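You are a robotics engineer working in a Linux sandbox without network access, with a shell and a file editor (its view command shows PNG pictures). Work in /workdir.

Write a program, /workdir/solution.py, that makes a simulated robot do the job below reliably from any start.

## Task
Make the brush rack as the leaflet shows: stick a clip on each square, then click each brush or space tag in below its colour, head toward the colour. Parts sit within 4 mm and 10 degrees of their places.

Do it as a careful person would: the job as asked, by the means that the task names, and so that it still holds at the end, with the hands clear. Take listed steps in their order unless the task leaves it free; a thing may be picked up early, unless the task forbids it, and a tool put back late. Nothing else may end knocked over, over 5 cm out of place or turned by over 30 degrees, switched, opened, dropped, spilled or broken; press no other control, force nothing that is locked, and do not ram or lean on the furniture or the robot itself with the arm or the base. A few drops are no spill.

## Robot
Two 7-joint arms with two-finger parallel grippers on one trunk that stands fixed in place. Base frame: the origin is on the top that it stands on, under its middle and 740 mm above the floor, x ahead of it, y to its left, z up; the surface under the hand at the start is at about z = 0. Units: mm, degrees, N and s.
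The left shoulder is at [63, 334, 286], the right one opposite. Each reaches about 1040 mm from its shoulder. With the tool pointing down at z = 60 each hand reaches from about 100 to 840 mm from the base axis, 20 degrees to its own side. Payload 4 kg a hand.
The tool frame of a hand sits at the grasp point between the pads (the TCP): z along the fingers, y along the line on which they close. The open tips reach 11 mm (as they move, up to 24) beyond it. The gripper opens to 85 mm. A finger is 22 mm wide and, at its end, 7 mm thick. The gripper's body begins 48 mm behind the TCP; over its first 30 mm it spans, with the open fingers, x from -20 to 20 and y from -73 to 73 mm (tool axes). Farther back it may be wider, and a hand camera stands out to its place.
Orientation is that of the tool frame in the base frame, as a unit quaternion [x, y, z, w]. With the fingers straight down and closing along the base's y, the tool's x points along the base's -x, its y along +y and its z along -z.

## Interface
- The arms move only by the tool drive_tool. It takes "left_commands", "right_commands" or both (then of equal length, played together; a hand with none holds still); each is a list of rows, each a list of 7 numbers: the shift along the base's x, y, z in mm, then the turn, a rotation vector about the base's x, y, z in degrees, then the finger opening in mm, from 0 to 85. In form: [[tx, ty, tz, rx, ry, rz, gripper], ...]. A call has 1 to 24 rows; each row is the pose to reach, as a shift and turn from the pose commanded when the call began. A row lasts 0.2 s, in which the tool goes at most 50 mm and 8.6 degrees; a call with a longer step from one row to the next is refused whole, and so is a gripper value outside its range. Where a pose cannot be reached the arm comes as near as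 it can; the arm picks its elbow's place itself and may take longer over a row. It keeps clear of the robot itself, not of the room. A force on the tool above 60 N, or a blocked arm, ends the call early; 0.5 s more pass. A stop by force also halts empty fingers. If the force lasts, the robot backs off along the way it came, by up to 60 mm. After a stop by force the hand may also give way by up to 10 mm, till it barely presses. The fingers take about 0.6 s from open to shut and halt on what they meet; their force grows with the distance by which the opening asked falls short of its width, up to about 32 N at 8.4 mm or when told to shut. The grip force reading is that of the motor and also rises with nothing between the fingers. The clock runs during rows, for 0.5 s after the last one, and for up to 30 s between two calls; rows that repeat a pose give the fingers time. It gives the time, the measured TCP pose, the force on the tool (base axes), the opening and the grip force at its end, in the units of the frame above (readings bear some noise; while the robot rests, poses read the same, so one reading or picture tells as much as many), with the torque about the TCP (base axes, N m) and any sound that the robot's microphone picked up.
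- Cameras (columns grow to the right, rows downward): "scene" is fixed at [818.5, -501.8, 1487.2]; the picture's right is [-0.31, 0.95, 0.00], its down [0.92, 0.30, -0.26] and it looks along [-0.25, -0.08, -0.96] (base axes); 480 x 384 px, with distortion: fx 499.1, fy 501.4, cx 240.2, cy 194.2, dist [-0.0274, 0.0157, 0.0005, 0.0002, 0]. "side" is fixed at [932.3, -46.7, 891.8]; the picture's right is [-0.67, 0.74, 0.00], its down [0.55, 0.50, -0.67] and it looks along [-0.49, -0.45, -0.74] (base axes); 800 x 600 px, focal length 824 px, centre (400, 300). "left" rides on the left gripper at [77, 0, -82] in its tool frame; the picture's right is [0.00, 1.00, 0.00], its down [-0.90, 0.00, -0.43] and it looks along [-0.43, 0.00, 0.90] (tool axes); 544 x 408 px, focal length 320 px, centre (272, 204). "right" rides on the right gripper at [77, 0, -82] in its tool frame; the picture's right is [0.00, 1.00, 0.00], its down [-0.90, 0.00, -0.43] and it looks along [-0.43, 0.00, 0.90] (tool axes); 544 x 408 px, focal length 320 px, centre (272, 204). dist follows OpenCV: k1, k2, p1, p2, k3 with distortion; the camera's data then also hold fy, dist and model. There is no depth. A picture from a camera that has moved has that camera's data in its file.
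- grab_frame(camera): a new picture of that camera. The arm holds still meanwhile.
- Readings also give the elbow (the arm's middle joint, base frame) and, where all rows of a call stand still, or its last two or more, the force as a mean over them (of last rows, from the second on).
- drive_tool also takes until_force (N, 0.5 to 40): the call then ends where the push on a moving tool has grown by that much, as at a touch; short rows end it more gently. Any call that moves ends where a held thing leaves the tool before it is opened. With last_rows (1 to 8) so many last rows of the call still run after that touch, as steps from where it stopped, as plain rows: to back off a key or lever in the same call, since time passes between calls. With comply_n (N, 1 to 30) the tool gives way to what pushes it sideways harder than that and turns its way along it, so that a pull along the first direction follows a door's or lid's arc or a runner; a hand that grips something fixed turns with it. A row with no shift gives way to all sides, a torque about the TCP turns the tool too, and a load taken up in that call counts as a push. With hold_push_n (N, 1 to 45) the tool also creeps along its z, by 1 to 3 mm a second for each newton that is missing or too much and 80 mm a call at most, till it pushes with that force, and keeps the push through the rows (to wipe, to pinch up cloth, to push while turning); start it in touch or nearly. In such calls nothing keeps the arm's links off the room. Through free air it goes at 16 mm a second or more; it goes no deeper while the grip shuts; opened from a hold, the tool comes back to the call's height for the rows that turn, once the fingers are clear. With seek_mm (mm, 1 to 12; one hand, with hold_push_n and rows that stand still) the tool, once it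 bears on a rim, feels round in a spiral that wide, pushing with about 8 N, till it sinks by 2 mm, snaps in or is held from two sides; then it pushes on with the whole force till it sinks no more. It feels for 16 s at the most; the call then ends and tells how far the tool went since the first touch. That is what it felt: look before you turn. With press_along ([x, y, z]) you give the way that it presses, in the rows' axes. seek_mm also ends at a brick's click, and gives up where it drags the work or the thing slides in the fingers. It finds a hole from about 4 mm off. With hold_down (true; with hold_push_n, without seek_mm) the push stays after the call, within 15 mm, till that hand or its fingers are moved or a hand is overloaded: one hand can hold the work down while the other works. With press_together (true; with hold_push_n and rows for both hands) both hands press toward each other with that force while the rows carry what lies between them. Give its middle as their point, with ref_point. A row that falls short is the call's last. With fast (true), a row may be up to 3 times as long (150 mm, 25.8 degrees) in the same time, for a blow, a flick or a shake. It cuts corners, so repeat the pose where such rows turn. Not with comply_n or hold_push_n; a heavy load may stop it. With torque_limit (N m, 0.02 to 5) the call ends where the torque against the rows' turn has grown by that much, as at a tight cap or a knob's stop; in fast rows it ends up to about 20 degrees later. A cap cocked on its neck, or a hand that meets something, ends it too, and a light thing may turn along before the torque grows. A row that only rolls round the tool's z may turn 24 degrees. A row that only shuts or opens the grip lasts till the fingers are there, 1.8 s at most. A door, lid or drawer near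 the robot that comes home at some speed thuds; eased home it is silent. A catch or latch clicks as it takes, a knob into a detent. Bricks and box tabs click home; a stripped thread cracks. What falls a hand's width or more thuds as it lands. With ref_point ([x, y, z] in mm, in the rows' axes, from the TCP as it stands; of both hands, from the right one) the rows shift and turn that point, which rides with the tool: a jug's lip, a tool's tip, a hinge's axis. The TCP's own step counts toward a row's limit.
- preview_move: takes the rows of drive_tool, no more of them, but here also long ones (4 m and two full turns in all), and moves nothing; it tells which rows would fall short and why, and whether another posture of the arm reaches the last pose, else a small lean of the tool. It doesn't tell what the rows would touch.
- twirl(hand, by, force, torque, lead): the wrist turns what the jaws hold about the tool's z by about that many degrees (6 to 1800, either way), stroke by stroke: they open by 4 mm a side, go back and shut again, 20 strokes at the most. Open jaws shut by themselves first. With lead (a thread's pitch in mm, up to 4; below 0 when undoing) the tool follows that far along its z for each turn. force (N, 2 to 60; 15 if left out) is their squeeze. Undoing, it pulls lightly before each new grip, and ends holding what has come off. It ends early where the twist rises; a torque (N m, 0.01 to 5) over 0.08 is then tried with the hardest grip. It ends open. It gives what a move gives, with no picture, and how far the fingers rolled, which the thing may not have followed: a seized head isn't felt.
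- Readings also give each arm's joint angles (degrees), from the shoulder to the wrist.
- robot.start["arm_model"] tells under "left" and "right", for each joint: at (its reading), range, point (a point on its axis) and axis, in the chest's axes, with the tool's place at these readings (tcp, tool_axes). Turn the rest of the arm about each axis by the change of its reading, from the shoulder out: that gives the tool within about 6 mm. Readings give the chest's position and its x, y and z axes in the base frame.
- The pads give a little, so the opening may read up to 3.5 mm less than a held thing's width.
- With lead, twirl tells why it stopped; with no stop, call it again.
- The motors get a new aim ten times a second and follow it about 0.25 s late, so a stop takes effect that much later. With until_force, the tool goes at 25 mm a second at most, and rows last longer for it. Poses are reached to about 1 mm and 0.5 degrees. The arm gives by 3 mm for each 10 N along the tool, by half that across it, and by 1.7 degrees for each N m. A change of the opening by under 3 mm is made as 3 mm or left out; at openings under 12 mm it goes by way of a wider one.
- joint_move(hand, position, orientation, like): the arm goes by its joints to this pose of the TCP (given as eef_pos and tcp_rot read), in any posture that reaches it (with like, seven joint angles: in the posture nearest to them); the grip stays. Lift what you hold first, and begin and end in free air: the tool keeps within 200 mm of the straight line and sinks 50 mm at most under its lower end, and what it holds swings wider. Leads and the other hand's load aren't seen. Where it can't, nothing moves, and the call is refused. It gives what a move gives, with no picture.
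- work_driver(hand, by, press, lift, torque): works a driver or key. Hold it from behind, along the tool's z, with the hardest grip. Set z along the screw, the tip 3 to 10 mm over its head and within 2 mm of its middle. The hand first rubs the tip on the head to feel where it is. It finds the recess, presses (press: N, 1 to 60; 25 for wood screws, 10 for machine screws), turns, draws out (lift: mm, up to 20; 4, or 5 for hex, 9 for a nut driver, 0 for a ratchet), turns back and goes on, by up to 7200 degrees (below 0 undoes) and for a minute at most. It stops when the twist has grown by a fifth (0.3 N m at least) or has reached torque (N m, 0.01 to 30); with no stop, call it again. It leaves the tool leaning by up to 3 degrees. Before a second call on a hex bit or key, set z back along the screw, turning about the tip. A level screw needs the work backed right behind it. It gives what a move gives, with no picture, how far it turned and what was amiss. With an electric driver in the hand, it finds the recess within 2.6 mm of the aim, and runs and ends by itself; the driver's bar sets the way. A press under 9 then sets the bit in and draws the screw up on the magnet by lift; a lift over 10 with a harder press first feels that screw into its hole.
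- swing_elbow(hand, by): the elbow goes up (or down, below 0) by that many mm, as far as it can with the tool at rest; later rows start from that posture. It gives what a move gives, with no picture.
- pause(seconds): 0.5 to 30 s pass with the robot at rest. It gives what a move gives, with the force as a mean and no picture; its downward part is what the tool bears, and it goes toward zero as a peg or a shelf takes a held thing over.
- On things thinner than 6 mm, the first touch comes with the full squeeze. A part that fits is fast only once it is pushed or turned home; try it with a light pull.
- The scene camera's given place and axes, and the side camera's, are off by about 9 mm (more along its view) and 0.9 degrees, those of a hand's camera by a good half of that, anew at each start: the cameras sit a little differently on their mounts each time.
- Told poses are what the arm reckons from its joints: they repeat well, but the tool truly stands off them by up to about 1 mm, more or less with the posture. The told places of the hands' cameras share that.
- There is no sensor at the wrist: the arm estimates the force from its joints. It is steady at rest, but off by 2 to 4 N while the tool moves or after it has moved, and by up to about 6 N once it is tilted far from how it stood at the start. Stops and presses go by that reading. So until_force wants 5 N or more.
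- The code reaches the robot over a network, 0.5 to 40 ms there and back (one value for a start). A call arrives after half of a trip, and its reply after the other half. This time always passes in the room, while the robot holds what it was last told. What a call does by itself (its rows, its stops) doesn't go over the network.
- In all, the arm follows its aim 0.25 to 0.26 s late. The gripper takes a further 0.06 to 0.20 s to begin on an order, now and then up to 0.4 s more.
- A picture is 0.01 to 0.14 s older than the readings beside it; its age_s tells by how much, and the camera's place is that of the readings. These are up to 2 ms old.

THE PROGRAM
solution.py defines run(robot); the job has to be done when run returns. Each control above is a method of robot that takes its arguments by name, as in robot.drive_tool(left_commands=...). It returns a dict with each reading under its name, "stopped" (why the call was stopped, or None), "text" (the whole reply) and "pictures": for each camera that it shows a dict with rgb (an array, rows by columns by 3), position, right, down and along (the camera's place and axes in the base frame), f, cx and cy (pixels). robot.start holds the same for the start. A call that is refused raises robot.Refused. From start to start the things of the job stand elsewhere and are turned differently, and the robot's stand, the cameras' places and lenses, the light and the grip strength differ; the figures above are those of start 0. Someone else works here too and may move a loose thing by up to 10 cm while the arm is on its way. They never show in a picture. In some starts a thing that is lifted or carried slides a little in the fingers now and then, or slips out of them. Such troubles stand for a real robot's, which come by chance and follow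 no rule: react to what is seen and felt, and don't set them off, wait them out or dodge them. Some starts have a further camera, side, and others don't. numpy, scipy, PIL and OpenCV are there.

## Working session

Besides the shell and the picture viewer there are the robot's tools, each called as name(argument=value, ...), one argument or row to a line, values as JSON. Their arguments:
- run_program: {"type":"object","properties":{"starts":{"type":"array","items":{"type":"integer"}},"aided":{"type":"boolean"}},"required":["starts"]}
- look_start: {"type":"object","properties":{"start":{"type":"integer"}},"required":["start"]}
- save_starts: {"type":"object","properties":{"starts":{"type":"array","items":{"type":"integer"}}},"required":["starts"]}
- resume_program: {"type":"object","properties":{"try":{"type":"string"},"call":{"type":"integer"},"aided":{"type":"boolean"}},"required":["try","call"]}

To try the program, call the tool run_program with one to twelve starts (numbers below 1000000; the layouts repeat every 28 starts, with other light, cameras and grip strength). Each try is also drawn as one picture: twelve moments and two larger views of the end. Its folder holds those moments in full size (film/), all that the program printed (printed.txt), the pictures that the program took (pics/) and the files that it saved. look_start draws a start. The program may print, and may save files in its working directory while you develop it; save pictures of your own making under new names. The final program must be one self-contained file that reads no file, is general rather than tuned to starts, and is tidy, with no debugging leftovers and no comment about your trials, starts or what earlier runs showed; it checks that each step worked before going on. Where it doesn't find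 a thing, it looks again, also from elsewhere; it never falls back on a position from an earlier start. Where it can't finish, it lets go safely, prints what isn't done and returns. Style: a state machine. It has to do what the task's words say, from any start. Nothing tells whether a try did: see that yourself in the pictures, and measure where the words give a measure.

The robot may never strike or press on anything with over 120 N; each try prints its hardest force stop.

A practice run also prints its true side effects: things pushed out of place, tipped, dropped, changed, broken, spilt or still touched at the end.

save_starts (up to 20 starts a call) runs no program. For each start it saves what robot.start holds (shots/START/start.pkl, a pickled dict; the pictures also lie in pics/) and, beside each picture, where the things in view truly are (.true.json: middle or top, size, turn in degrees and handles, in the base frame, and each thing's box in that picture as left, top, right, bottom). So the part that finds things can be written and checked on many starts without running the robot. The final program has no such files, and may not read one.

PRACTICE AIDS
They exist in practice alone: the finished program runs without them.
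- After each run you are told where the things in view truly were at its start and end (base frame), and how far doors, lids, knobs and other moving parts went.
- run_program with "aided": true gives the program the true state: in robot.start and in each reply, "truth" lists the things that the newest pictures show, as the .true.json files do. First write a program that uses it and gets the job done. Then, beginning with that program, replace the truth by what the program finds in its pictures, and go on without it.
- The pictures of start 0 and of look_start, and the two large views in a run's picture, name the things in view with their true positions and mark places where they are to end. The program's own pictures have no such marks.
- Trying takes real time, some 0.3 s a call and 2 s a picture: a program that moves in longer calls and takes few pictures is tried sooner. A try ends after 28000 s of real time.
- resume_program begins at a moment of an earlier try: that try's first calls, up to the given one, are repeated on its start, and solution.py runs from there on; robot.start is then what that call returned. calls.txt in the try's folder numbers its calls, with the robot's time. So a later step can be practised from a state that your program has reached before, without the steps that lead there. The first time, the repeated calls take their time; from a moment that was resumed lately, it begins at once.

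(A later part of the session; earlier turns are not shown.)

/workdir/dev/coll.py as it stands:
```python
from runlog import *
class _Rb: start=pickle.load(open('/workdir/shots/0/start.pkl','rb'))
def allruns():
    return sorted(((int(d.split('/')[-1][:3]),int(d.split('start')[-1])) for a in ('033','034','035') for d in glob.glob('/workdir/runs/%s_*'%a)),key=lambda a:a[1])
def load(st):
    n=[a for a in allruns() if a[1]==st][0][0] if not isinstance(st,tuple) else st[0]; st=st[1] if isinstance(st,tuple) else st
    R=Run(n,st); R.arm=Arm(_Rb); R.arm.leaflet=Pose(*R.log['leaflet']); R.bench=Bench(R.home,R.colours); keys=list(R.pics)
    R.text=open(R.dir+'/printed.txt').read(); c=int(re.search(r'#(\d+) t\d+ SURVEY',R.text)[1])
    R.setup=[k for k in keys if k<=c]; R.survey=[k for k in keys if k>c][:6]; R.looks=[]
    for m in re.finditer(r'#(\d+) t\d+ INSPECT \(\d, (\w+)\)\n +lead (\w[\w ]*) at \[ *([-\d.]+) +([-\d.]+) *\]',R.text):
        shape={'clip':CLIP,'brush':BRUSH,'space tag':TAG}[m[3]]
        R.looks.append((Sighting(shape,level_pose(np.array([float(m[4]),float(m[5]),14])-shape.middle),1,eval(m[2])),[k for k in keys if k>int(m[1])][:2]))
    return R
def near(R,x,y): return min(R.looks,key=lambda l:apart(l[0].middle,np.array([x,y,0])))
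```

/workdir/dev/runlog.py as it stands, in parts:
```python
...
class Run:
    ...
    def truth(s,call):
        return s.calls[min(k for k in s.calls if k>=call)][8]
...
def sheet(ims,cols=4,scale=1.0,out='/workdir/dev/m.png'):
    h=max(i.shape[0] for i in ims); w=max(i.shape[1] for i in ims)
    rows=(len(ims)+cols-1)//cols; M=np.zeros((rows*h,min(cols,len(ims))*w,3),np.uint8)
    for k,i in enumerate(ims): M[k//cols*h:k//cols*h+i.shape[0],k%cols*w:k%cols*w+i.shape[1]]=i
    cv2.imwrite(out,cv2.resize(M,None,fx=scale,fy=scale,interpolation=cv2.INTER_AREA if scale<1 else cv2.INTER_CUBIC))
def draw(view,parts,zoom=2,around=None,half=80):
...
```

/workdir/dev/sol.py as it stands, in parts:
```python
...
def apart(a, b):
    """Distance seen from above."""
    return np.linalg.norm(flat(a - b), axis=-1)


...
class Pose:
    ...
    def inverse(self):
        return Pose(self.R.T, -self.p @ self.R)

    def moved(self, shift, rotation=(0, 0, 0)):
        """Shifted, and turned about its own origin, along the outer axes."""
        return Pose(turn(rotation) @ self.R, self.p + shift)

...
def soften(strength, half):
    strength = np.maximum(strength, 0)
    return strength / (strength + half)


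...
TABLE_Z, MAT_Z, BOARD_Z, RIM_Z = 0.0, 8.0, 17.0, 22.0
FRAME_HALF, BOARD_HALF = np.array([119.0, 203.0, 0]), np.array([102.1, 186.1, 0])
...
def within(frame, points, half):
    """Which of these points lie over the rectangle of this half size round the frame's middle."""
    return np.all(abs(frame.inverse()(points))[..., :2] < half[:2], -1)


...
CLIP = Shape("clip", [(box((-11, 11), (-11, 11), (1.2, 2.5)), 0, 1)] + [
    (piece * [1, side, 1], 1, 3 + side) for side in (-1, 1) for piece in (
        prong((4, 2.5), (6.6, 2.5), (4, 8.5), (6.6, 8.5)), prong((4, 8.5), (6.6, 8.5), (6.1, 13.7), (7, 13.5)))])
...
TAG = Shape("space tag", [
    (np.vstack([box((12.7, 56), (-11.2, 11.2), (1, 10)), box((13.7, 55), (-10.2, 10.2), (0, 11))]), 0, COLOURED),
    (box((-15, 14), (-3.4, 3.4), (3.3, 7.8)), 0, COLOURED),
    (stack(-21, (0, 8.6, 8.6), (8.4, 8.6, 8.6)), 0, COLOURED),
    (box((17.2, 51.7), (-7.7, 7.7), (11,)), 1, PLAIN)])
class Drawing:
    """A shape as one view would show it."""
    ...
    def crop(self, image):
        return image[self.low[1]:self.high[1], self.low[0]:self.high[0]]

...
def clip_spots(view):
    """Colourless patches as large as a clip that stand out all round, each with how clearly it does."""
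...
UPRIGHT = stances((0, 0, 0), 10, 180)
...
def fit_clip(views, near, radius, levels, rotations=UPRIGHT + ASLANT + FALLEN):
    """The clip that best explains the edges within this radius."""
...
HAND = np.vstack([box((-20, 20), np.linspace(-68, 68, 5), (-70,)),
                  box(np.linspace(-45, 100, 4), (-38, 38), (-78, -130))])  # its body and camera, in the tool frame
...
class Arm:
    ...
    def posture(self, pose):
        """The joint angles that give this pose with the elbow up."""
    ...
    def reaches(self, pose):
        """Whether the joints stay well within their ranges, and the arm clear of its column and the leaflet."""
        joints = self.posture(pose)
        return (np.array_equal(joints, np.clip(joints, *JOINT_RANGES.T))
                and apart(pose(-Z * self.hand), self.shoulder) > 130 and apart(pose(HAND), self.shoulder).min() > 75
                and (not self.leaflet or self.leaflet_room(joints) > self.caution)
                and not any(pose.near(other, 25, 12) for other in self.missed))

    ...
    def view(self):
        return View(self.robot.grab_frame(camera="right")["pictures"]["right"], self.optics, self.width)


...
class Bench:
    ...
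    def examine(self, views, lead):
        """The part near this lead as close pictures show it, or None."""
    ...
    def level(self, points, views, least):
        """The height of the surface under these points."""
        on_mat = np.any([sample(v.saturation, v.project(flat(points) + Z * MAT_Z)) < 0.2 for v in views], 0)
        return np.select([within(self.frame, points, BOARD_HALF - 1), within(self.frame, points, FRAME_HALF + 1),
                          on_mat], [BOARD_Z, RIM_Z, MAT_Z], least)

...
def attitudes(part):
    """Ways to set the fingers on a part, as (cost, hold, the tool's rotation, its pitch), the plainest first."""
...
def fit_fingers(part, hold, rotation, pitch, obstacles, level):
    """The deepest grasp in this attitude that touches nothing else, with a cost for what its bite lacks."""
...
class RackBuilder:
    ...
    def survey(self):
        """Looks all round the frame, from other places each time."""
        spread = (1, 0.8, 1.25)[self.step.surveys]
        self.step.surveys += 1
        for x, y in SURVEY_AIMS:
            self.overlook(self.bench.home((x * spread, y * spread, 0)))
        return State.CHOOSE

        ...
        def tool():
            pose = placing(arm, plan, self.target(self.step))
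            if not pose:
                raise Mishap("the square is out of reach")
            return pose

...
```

View /workdir/dev/m.png

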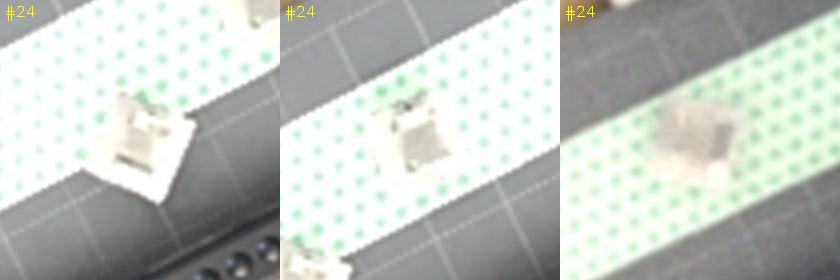

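```bash
cd /workdir/dev; cat > t2.py <<'E'
from coll import *
R=load(22); lead,ks=near(R,189,-348); V=[R.view(k) for k in ks]; p=R.bench.examine(V,lead)
out=[]
for cost,hold,rot,pitch in attitudes(p):
    g,lack=fit_fingers(p,hold,rot,pitch,np.zeros((0,3)),lambda at:R.bench.level(at,V,0))
    if all(R.arm.reaches(q) for q in (g.tool,g.hover,g.tool.moved(Z*60))): out.append((round(cost+lack),round(lack),hold.width,round(g.tool(HAND)[:,2].min()),pitch,R.arm.posture(g.tool).round(),np.degrees(np.arcsin((p.pose.R@g.hold.axis@g.tool.R)[[0,2]])).round(),round(24.3-g.held(g.hold.point)[2],1)))
for h in (0,20,28,36): print(h); [print('  ',o) for o in sorted([o for o in out if o[3]>=h],key=lambda o:o[0])[:3]]
sheet([draw(v,[(TAG,p.pose)],1) for v in V],2,1)
E
python t2.py
cat > t3.py <<'E'
from coll import *
from multiprocessing import Pool
def feats(pose,V):
    F=[]
    for v in V:
        dr=Drawing(CLIP,pose,v); L=dr.shades[dr.labels[::2,::2]].astype(np.uint8); k=np.ones((5,5),np.uint8)
        inner=(L>0)&(cv2.erode(L,k)==cv2.dilate(L,k)); 
        if not inner.any(): inner=L>0
        S=dr.crop(v.structure)[inner]; li=dr.crop(v.light)[inner]
        F.append((soften(np.sqrt(S[:,0]+S[:,2]),0.04).mean(),dr.crop(v.saturation)[inner].mean(),np.exp(li.mean())-12,np.exp(np.percentile(li,20))-12,li.std()))
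    return np.mean(F,0)
def job(a):
    R=load(a); T=np.array([t['centre'] for t in R.truth(R.survey[0]) if 'clip' in t['name']]); out=[]
    for k in R.survey:
        v=R.view(k)
        for place,c in clip_spots(v):
            l=fit_clip([v],place,5,(MAT_Z,),UPRIGHT); d=apart(T,l.middle)
            out.append(dict(run=a,ks=[k],true=tuple(T[d.argmin()]) if d.min()<9 else None,d=d.min(),R=l.pose.R,p=l.pose.p,score=l.score,c=c,F=feats(l.pose,[v]),loc=R.home.inverse()(l.pose.p)))
    for lead,ks in R.looks:
        if lead.shape is CLIP:
            V=[R.view(k) for k in ks]; l=fit_clip(V,lead.middle,9,(17,20,23,27,31) if within(R.home,lead.middle,FRAME_HALF) else (0,2,4,6,8)); d=apart(T,l.middle)
            out.append(dict(run=a,ks=ks,true=tuple(T[d.argmin()]) if d.min()<9 else None,d=d.min(),R=l.pose.R,p=l.pose.p,score=l.score,c=0,F=feats(l.pose,V),loc=R.home.inverse()(l.pose.p)))
    return out
if __name__=='__main__':
    cv2.setNumThreads(1)
    pickle.dump(sum(Pool(2).map(job,allruns(),1),[]),open('clips2.pkl','wb'))
E
time OMP_NUM_THREADS=1 python t3.py
```

```text
0
   (119, 80, 22.4, 8, -45, array([ 56.,  50.,   0., 137.,  31.,  40., -19.]), array([ 6., 24.]), np.float64(2.2))
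   (154, 113, 22.4, 1, -50, array([ 65.,  53.,   0., 137.,  32.,  41., -14.]), array([20., 16.]), np.float64(-0.2))
   (189, 145, 22.4, 20, -40, array([ 45.,  46.,   0., 137.,  26.,  38., -17.]), array([-5., 34.]), np.float64(2.0))
20
   (189, 145, 22.4, 20, -40, array([ 45.,  46.,   0., 137.,  26.,  38., -17.]), array([-5., 34.]), np.float64(2.0))
   (189, 145, 22.4, 20, -40, array([-47.,  46.,   0., 139., -30.,  37.,  19.]), array([-5., 34.]), np.float64(2.0))
   (218, 178, 22.4, 25, -40, array([ 51.,  45.,   0., 140.,  31.,  36., -12.]), array([ 6., 29.]), np.float64(0.1))
28
   (325, 281, 22.4, 30, -40, array([ 47.,  44.,   0., 138.,  28.,  38.,  -2.]), array([ 9., 32.]), np.float64(-2.2))
   (325, 281, 22.4, 30, -40, array([-49.,  45.,   0., 140., -31.,  36.,   4.]), array([ 9., 32.]), np.float64(-2.2))
   (353, 311, 11, 74, 0, array([  0.,  35.,   0., 139.,  -1.,  32., -90.]), array([  0., -34.]), np.float64(-8.7))
36
   (353, 311, 11, 74, 0, array([  0.,  35.,   0., 139.,  -1.,  32., -90.]), array([  0., -34.]), np.float64(-8.7))
   (353, 311, 11, 74, 0, array([  0.,  35.,   0., 139.,  -1.,  32.,  90.]), array([ -0., -34.]), np.float64(-8.7))
   (387, 344, 11, 75, 0, array([ -8.,  34.,   0., 139.,  -7.,  31., -92.]), array([  8., -35.]), np.float64(-9.6))
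real	1m55.529s
user	3m45.642s
sys	0m1.901s
```

View /workdir/dev/m.png

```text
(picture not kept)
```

```bash
cd /workdir/dev; cat > t2.py <<'E'
from coll import *
D=pickle.load(open('clips2.pkl','rb')); np.set_printoptions(precision=3)
for n in (1,2):
    for name,G in (('true',[d for d in D if len(d['ks'])==n and d['true']]),('false',[d for d in D if len(d['ks'])==n and not d['true'] and d['d']>20 and d['score']+d['c']/2>0.13])):
        print(n,name,len(G),'score c clutter sat mean p20 std'); print(np.percentile([[d['score'],d['c'],*d['F']] for d in G],(0,1,10,50,90,99,100),axis=0))
def pen(d,far): 
    cl,sat,mean,p20,sd=d['F']
    return (0 if far else max(cl-0.45,0))+2*max(sat-0.08,0)+max(100-p20,0)/250
for n in (1,2):
    best={}
    for d in D:
        if len(d['ks'])==n:
            d['s']=d['score']+d['c']/2-pen(d,n==1)
            if d['true']: best[d['run'],d['true']]=max(best.get((d['run'],d['true']),-1),d['s'])
    print(n,len(best),np.sort(list(best.values()))[:12]); N=sorted([d for d in D if len(d['ks'])==n and not d['true']],key=lambda d:-d['s'])
    print('  false',[(d['run'][1],round(d['s'],2),d['loc'][:2].round().astype(int).tolist(),round(d['d'])) for d in N[:14]].__repr__().replace('np.float64',''),sum(d['s']>0.12 for d in N))
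E
python t2.py
```

```text
1 true 414 score c clutter sat mean p20 std
[[  0.093   0.07    0.249   0.02   95.142  50.814   0.028]
 [  0.162   0.082   0.297   0.024 107.97   84.602   0.038]
 [  0.282   0.161   0.354   0.032 138.529 118.764   0.061]
 [  0.406   0.297   0.425   0.043 177.103 159.501   0.103]
 [  0.485   0.39    0.513   0.053 221.795 203.372   0.187]
 [  0.539   0.436   0.618   0.082 240.842 233.089   0.291]
 [  0.608   0.461   0.684   0.089 247.27  246.849   0.59 ]]
1 false 216 score c clutter sat mean p20 std
[[  0.085   0.06    0.21    0.015  53.753  28.526   0.015]
 [  0.091   0.06    0.23    0.017  60.1    41.25    0.023]
 [  0.105   0.063   0.281   0.025  73.019  58.375   0.036]
 [  0.161   0.091   0.435   0.049 117.629 108.491   0.112]
 [  0.218   0.174   0.689   0.104 216.973 213.31    0.317]
 [  0.275   0.276   0.777   0.208 246.248 242.858   0.514]
 [  0.283   0.373   0.779   0.43  250.274 247.579   0.566]]
2 true 206 score c clutter sat mean p20 std
[[  0.27    0.      0.314   0.025 103.098  89.711   0.09 ]
 [  0.289   0.      0.338   0.026 112.868  92.967   0.106]
 [  0.358   0.      0.37    0.03  130.09  109.336   0.125]
 [  0.456   0.      0.413   0.039 157.981 131.95    0.162]
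 [  0.502   0.      0.451   0.05  190.467 163.737   0.223]
 [  0.518   0.      0.478   0.061 212.722 188.456   0.286]
 [  0.529   0.      0.485   0.097 216.29  199.729   0.315]]
2 false 53 score c clutter sat mean p20 std
[[  0.137   0.      0.267   0.026  41.74   31.981   0.053]
 [  0.14    0.      0.296   0.026  43.102  32.273   0.055]
 [  0.153   0.      0.454   0.036  52.795  39.597   0.076]
 [  0.194   0.      0.608   0.063  80.     61.74    0.264]
 [  0.225   0.      0.651   0.224 181.142 164.968   0.367]
 [  0.263   0.      0.69    0.401 233.491 218.738   0.48 ]
 [  0.265   0.      0.695   0.471 239.805 226.109   0.502]]
1 208 [0.136 0.229 0.244 0.287 0.288 0.306 0.316 0.321 0.342 0.351 0.372 0.374]
  false [(19, (0.39), [160, -186], 67), (13, (0.32), [156, -185], 54), (19, (0.32), [-16, 560], 244), (19, (0.3), [-26, -420], 124), (7, (0.3), [-8, 553], 240), (22, (0.3), [-7, 567], 193), (4, (0.29), [-15, 559], 387), (1, (0.29), [-16, 561], 165), (0, (0.28), [-16, 561], 335), (9, (0.28), [-17, 560], 286), (6, (0.28), [-18, 562], 330), (19, (0.28), [-290, 226], 454), (13, (0.28), [-188, -196], 373), (10, (0.28), [-14, 565], 347)] 164
2 206 [0.26  0.27  0.285 0.285 0.286 0.303 0.306 0.306 0.307 0.316 0.322 0.324]
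  false [(13, (0.22), [-181, -197], 371), (14, (0.17), [138, -171], 23), (0, (0.1), [202, -181], 24), (15, (0.1), [146, -48], 19), (27, (0.09), [146, -11], 13), (21, (0.08), [-9, 637], 416), (8, (0.08), [-128, 204], 175), (8, (0.07), [145, -85], 18), (7, (0.07), [146, -55], 25), (20, (0.07), [-16, 636], 423), (16, (0.06), [-24, 646], 275), (26, (0.06), [-16, 572], 284), (5, (0.06), [-18, 634], 311), (26, (0.06), [146, 9], 15)] 2
```

```bash
cd /workdir; wc -l src/*; cat src/a_geometry.py src/b_vision.py
```

```text
   85 src/a_geometry.py
  339 src/b_vision.py
  317 src/c_parts.py
  194 src/d_arm.py
  104 src/e_bench.py
  156 src/f_plan.py
  356 src/g_job.py
 1551 total
"""Builds the brush rack: a clip on every square, then every brush and tag clicked in below its colour."""
from dataclasses import dataclass, field, replace
from enum import Enum, auto
from functools import cached_property
from itertools import product

import cv2
import numpy as np
from scipy import ndimage
from scipy.spatial.transform import Rotation

# ---------------------------------------------------------------- geometry (mm, degrees)

X, Y, Z = np.eye(3)


def turn(vector):
    """Rotation matrix of a rotation vector in degrees."""
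    return cv2.Rodrigues(np.radians(np.asarray(vector, float)))[0]


def turn_vector(matrix):
    return Rotation.from_matrix(matrix).as_rotvec(degrees=True)


def unit(v):
    return v / np.maximum(np.linalg.norm(v, axis=-1, keepdims=True), 1e-9)


def angle(a, b):
    return np.degrees(np.arccos(np.clip(unit(a) @ unit(b), -1, 1)))


def swing(a, b):
    """Rotation vector of the least turn that takes direction a to direction b."""
    return unit(np.cross(a, b)) * angle(a, b)


def heading(v):
    return np.degrees(np.arctan2(v[1], v[0]))


def flat(v):
    return v * [1, 1, 0]


def apart(a, b):
    """Distance seen from above."""
    return np.linalg.norm(flat(a - b), axis=-1)


@dataclass
class Pose:
    R: np.ndarray
    p: np.ndarray

    def __call__(self, points):
        return np.asarray(points, float) @ self.R.T + self.p

    def __matmul__(self, other):
        return Pose(self.R @ other.R, self(other.p))

    def inverse(self):
        return Pose(self.R.T, -self.p @ self.R)

    def moved(self, shift, rotation=(0, 0, 0)):
        """Shifted, and turned about its own origin, along the outer axes."""
        return Pose(turn(rotation) @ self.R, self.p + shift)

    def near(self, other, shift, degrees):
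        turned = np.degrees(np.arccos(np.clip((np.sum(self.R * other.R) - 1) / 2, -1, 1)))
        return np.linalg.norm(self.p - other.p) <= shift and turned <= degrees

    @property
    def tilt(self):
        return angle(self.R @ Z, Z)


def level_pose(position, yaw=0.0):
    return Pose(turn(Z * yaw), np.array(position, float))


def box(xs, ys, zs):
    return np.array(list(product(xs, ys, zs)), float)


# ---------------------------------------------------------------- pictures

# The hand camera in the tool frame as told; its axes are the picture's right, down and along.
CAMERA = Pose(np.array([Y, unit(np.array([-0.903, 0, -0.43])), unit(np.array([-0.43, 0, 0.903]))]).T,
              np.array([77.0, 0.0, -81.6]))


def tip_depth(opening):
    """How far the fingertips reach beyond the TCP."""
    return np.interp(opening, [10, 22, 40, 60, 85], [24.4, 24.2, 22.6, 19.0, 11.0])


def finger_hulls(opening):
    """Convex pieces, in the tool frame, that cover the fingers and their links."""
    half, tip = opening / 2, tip_depth(opening)
    pad = np.vstack([box((-11, 11), (half, half + 7), (tip,)), box((-11, 11), (half, half + 13), (tip - 6, tip - 40))])
    link = np.vstack([box((-14, 14), (half, half + 24), (tip - 38, tip - 50)), box((-20, 20), (4, 62), (-75,))])
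    return [hull * [1, side, 1] for hull in (pad, link) for side in (-1, 1)]


def fill(mask, pixels, value=1):
    hull = cv2.convexHull(np.round(np.clip(pixels, -4000, 4000) * 8).astype(np.int32))
    cv2.fillConvexPoly(mask, hull, value, shift=3)


def sample(image, pixels):
    pixels = np.asarray(pixels, np.float32)
    grid = pixels.reshape(-1, pixels.shape[-2], 2)
    values = cv2.remap(image, grid, None, cv2.INTER_LINEAR, borderMode=cv2.BORDER_REPLICATE)
    return values.reshape(pixels.shape[:-1] + image.shape[2:])


class Optics:
    """What is learnt about the hand camera in this run: its true seat and its colour cast."""

    def __init__(self):
        self.seat = level_pose([0, 0, 0])
        self.white = np.ones(3, np.float32)


class View:
    """One picture of the hand camera."""

    def __init__(self, picture, optics, opening):
        self.picture, self.optics, self.opening = picture, optics, opening
        axes = np.array([picture["right"], picture["down"], picture["along"]], float).T
        self.told = Pose(Rotation.from_matrix(axes).as_matrix(), np.array(picture["position"], float))
        self.tool = self.told @ CAMERA.inverse()
        self.f = picture["f"]
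        self.middle = np.array([picture["cx"], picture["cy"]]) - 0.5
        self.shape = picture["rgb"].shape[:2]
        self.tints = {}

    @property
    def camera(self):
        return self.told @ self.optics.seat

    def project(self, points, seat=None):
        local = (self.told @ (seat or self.optics.seat)).inverse()(points)
        return self.middle + self.f * local[..., :2] / np.maximum(local[..., 2:], 1.0)

    def ground(self, pixels, z):
        """Where the rays through these pixels meet the level z."""
        camera, slope = self.camera, (np.asarray(pixels, float) - self.middle) / self.f
        rays = np.concatenate([slope, np.ones_like(slope[..., :1])], -1) @ camera.R.T
        return camera.p + rays * (z - camera.p[2]) / np.minimum(rays[..., 2:], -1e-3)

    def scale(self, point):
        """Pixels for each mm at this point."""
        return self.f / max(self.camera.inverse()(point)[2], 20.0)

    def shows(self, points):
        return sample(self.clear, self.project(np.atleast_2d(points))) > 0.99

    @cached_property
    def clear(self):
        """1 where the fingers hide nothing."""
        hidden = np.zeros(self.shape, np.uint8)
        for hull in finger_hulls(self.opening):
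            fill(hidden, self.project(self.tool(hull)))
        hidden[[0, -1]] = hidden[:, [0, -1]] = 1
        return 1 - cv2.dilate(hidden, np.ones((5, 5), np.uint8)).astype(np.float32)

    @cached_property
    def rgb(self):
        return cv2.GaussianBlur(self.picture["rgb"].astype(np.float32), (0, 0), 0.7) / self.optics.white

    @cached_property
    def light(self):
        return np.log(self.rgb.mean(-1) + 12)

    @cached_property
    def chroma(self):
        """Colour without brightness: its direction is the hue, its length the saturation."""
        opponents = np.array([[1, 0], [-0.5, 0.866], [-0.5, -0.866]], np.float32)
        return self.rgb @ opponents / (self.rgb.max(-1, keepdims=True) + 12)

    @cached_property
    def saturation(self):
        return np.linalg.norm(self.chroma, axis=-1)

    @cached_property
    def structure(self):
        """Products (xx, xy, yy) of the gradients of brightness and colour."""
        channels = np.dstack([self.light, 2.5 * cv2.GaussianBlur(self.chroma, (0, 0), 0.6)])
        dy, dx = np.gradient(channels, axis=(0, 1))
        return np.dstack([(dx * dx).sum(-1), (dx * dy).sum(-1), (dy * dy).sum(-1)])

    def tint(self, colour):
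        """About 1 where the picture has this colour, 0 where it is grey or of another hue."""
        key = tuple(colour)
        if key not in self.tints:
            u, v = colour / (colour @ colour)
            across = np.maximum(abs(self.chroma @ np.float32([-v, u])) - 0.1, 0)
            self.tints[key] = np.clip(self.chroma @ np.float32([u, v]) - 2 * across, 0, 1.1)
        return self.tints[key]


# ---------------------------------------------------------------- fitting models to edges

@dataclass
class Matches:
    """Model points, each with the line in the picture on which it was seen."""
    view: View
    points: np.ndarray
    pixels: np.ndarray
    normals: np.ndarray
    weights: np.ndarray

    def misses(self, pose, seat=None):
        return np.sum((self.view.project(pose(self.points), seat) - self.pixels) * self.normals, -1)


def seek(view, pose, points, normals, response, reach):
    """Looks along each normal for the peak of response(pixels, normals), which runs from 0 to 1."""
    steps = np.arange(-np.ceil(reach) - 0.5, np.ceil(reach) + 1, 0.5)
    pixels = view.project(pose(points))
    strength = response(pixels[:, None] + normals[:, None] * steps[:, None], normals)
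    rows = np.arange(len(points))
    best = 1 + np.argmax((strength * np.exp(-0.3 * (steps / reach) ** 2))[:, 1:-1], 1)
    before, peak, after = (strength[rows, best + i] for i in (-1, 0, 1))
    finer = np.clip(0.5 * (after - before) / np.maximum(2 * peak - before - after, 1e-6), -1, 1)
    return Matches(view, points, pixels + normals * (steps[best] + finer / 2)[:, None], normals, np.maximum(peak, 0))


def soften(strength, half):
    strength = np.maximum(strength, 0)
    return strength / (strength + half)


def falling(image, half):
    """Response to a drop of this image along the normal."""
    def response(pixels, normals):
        return soften(sample(image, pixels - normals[:, None]) - sample(image, pixels + normals[:, None]), half)
    return response


def dark_line(image):
    def response(pixels, normals):
        sides = np.minimum(*(sample(image, pixels + side * normals[:, None]) for side in (-2.5, 2.5)))
        return soften(sides - sample(image, pixels), 0.08)
    return response


def least_change(misses, weights, spread, slack):
    """The change, about as large as spread, that best cancels misses(change); misses over slack count less."""
    spread = np.asarray(spread, float)
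    start = misses(np.zeros(len(spread)))
    slopes = np.array([(misses(step * 0.02) - start) / 0.02 for step in np.eye(len(spread))]).T * spread
    change = np.zeros(len(spread))
    for widen in (8, 4, 2, 1, 1):
        trust = weights / (1 + ((start + slopes @ change) / (slack * widen)) ** 2)
        change = -np.linalg.solve((slopes.T * trust) @ slopes + np.eye(len(spread)), (slopes.T * trust) @ start)
    return change * spread


def adjust(pose, matches, spread, slack=0.7):
    """The pose moved onto its matches; spread limits its shifts and turns along the base's axes."""
    if not matches:
        return pose
    change = least_change(lambda d: np.concatenate([m.misses(pose.moved(d[:3], d[3:])) for m in matches]),
                          np.concatenate([m.weights for m in matches]), spread, slack)
    return pose.moved(change[:3], change[3:])


# ---------------------------------------------------------------- the frame

# The frame's origin is the middle of its board; x runs from the colours to the squares, y along their rows.
TABLE_Z, MAT_Z, BOARD_Z, RIM_Z = 0.0, 8.0, 17.0, 22.0
FRAME_HALF, BOARD_HALF = np.array([119.0, 203.0, 0]), np.array([102.1, 186.1, 0])
SLOTS, PITCH = 8, 45.0
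SLOT_Y = PITCH * (np.arange(SLOTS) - (SLOTS - 1) / 2)
SWATCHES, SQUARES = box((-89.1,), SLOT_Y, (0,)), box((-22.0,), SLOT_Y, (0,))
SWATCH_HALF, SQUARE_HALF = np.array([7.0, 17.0, 0]), np.array([12.2, 12.2, 0])
ON_THE_LEVEL = (20, 20, 0, 0, 0, 10)


def within(frame, points, half):
    """Which of these points lie over the rectangle of this half size round the frame's middle."""
    return np.all(abs(frame.inverse()(points))[..., :2] < half[:2], -1)


def colour_spots(view):
    """Middles and colours of the coloured patches that have the shape of a swatch."""
    count, labels, stats, _ = cv2.connectedComponentsWithStats(
        ((view.saturation > 0.2) & (view.rgb.max(-1) > 60)).astype(np.uint8), connectivity=4)
    spots = []
    for label in range(1, count):
        if not 80 < stats[label, cv2.CC_STAT_AREA] < 8000:
            continue
        inside = labels == label
        pixels = np.argwhere(inside)[:, ::-1]
        (x, y), sides, _ = cv2.minAreaRect(view.ground(pixels, BOARD_Z)[:, :2].astype(np.float32))
        if abs(min(sides) - 14) < 4 and abs(max(sides) - 34) < 4.5:
            spots.append((np.array([x, y, BOARD_Z]), np.median(view.chroma[inside], 0)))
    return spots


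def discover_frame(view):
    """The frame's pose and its colours in their order, if the picture shows the whole row of them."""
    spots = colour_spots(view)
    for (first, _), (last, _) in product(spots, repeat=2):
        if abs(apart(first, last) / (PITCH * (SLOTS - 1)) - 1) > 0.07:
            continue
        row = [min(spots, key=lambda s: apart(s[0], at)) for at in np.linspace(first, last, SLOTS)]
        if apart(np.array([s[0] for s in row]), np.linspace(first, last, SLOTS)).max() > 4:
            continue
        yaw = heading(last - first) - 90
        pose = level_pose((first + last) / 2 - turn(Z * yaw) @ SWATCHES.mean(0), yaw)
        board, rim = (np.median(sample(view.light, view.project(pose(SWATCHES + X * d)))) for d in (21, -21))
        if board > rim + 0.3:
            return pose, np.array([s[1] for s in row])
    return None


def spot_matches(view, colours):
    """The swatches in a picture, told apart by their colours."""
    found = [(np.argmin(np.linalg.norm(colours - colour, axis=1)), at) for at, colour in colour_spots(view)]
    if len(found) < 3:
        return []
    points, pixels = SWATCHES[[i for i, _ in found]], view.project([at for _, at in found])
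    return [Matches(view, points, pixels, np.tile(n, (len(found), 1)), np.ones(len(found))) for n in np.eye(2)]


def frame_matches(view, pose, reach, bare=False):
    """The outlines of the swatches and the board, and of the squares too while they are bare."""
    outlines = [(SWATCHES, SWATCH_HALF, np.linspace(-0.6, 0.6, 5), falling(view.saturation, 0.15)),
                (np.zeros((1, 3)), BOARD_HALF, np.linspace(-0.9, 0.9, 30), falling(view.rgb.mean(-1), 25))]
    if bare:
        outlines.append((SQUARES, SQUARE_HALF, np.linspace(-0.6, 0.6, 5), dark_line(view.light)))
    matches = []
    for middles, half, stations, response in outlines:
        sides = [(n, n + np.cross(Z, n) * t) for n in (X, Y, -X, -Y) for t in stations]
        outward, border = np.array(sides).transpose(1, 0, 2)
        points, normals = (middles[:, None] + border * half).reshape(-1, 3), np.tile(outward, (len(middles), 1))
        seen = view.shows(pose(points - 2 * normals)) & view.shows(pose(points + 2 * normals))
        if seen.any():
            normals = unit(view.project(pose(points + normals)) - view.project(pose(points)))
            matches.append(seek(view, pose, points[seen], normals[seen], response, reach))
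    return matches


def track_frame(view, pose):
    """The frame's pose as this picture shows it, or None if that is far from the given one."""
    for reach in (7, 4, 2):
        pose = adjust(pose, frame_matches(view, pose, reach), (1, 1, 0, 0, 0, 0.5))
    agreed = [np.mean((abs(m.misses(pose)) < 1.5) & (m.weights > 0.35))
              for m in frame_matches(view, pose, 3) if len(m.points) > 10]
    return pose if min(agreed, default=0) > 0.4 else None


def refind_frame(view, pose, colours):
    """The frame's pose after it was pushed away from the given one, or None."""
    steps = np.arange(-150, 151, 3.0)
    shifts, inside = box(steps, steps, (0,)), box((-4,), (-13, 0, 13), (0,))
    outside = np.array([(-4, -21, 0), (-11, 0, 0), (-4, 21, 0)])
    tries = []
    for yaw in range(-45, 46):
        turned = pose.moved(0, Z * yaw)
        scores = sum(sign * sample(view.tint(colour), view.project(turned(swatch + points)[:, None] + shifts)).sum(0)
                     for swatch, colour in zip(SWATCHES, colours) for sign, points in ((1, inside), (-1, outside)))
        tries.append((scores.max(), turned.moved(shifts[scores.argmax()])))
    return track_frame(view, max(tries, key=lambda t: t[0])[1])


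def board_white(view, pose):
    board = sample(view.rgb, view.project(pose(box((-60, 10, 30, 50), SLOT_Y, (0,)))))
    return np.median(board / board.mean(1, keepdims=True), 0) * view.optics.white


def calibrate(optics, views, pose, colours):
    """Finds the camera's seat and the bare frame's pose together; gives the pose, or None if the views disagree."""
    def improve(pose, matches, slack):
        def misses(d):
            return np.concatenate([m.misses(pose.moved(d[:3], d[3:6]), optics.seat.moved(d[6:9], d[9:]))
                                   for m in matches])
        change = least_change(misses, np.concatenate([m.weights for m in matches]),
                              ON_THE_LEVEL + (4, 4, 8, 0.6, 0.6, 0.6), slack)
        optics.seat = optics.seat.moved(change[6:9], change[9:])
        return pose.moved(change[:3], change[3:6])

    spots = [m for view in views for m in spot_matches(view, colours)]
    if len(spots) < 6:
        return None
    for slack in (5, 1.5, 1.5):
        pose = improve(pose, spots, slack)
    for reach in (5, 3, 2):
        pose = improve(pose, [m for view in views for m in frame_matches(view, pose, reach, bare=True)], 0.7)
    tracked = [track_frame(view, pose) for view in views]
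    return pose if all(other and other.near(pose, 1.5, 0.7) for other in tracked) else None


# ---------------------------------------------------------------- the leaflet

# It stands behind the frame and leans back. Its origin is the middle of its foot, y runs along that and z up its face.
LEAFLET_HALF_WIDTH, LEAFLET_HEIGHT, LEAFLET_DEPTH, LEAFLET_LEAN = 210.0, 297.0, 100.0, 25.0


def find_leaflet(views, frame):
    """The pose at which the leaflet's white stands out best against the table."""
    foot = box((0,), np.linspace(-0.95, 0.95, 15) * LEAFLET_HALF_WIDTH, (0,))
    sides = box((0,), (-LEAFLET_HALF_WIDTH, LEAFLET_HALF_WIDTH), np.linspace(10, 130, 6))
    edge, inward = np.vstack([foot, sides]), np.vstack([np.tile(Z, (len(foot), 1)), -unit(sides * Y)])
    places, tries = flat(frame(box(np.arange(-290, -125, 4), np.arange(-200, 201, 5), (0,)))), []
    for yaw in range(-25, 26):
        rotation, scores = frame.R @ turn(Z * yaw) @ turn(-Y * LEAFLET_LEAN), 0
        for view in views:
            inner, outer = (view.project(((edge + step * inward) @ rotation.T)[:, None] + places) for step in (6, -6))
            contrast = np.clip(sample(view.saturation, outer) - 2 * sample(view.saturation, inner), 0, 0.15)
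            scores = scores + (contrast * sample(view.clear, inner) * sample(view.clear, outer)).sum(0)
        tries.append((scores.max(), Pose(rotation, places[scores.argmax()])))
    return max(tries, key=lambda t: t[0])[1]


def leaflet_distance(leaflet, points):
    local = leaflet.inverse()(points)
    inside = np.clip(local, (-LEAFLET_DEPTH, -LEAFLET_HALF_WIDTH, 0), (0, LEAFLET_HALF_WIDTH, LEAFLET_HEIGHT))
    return np.linalg.norm(local - inside, axis=-1)
```

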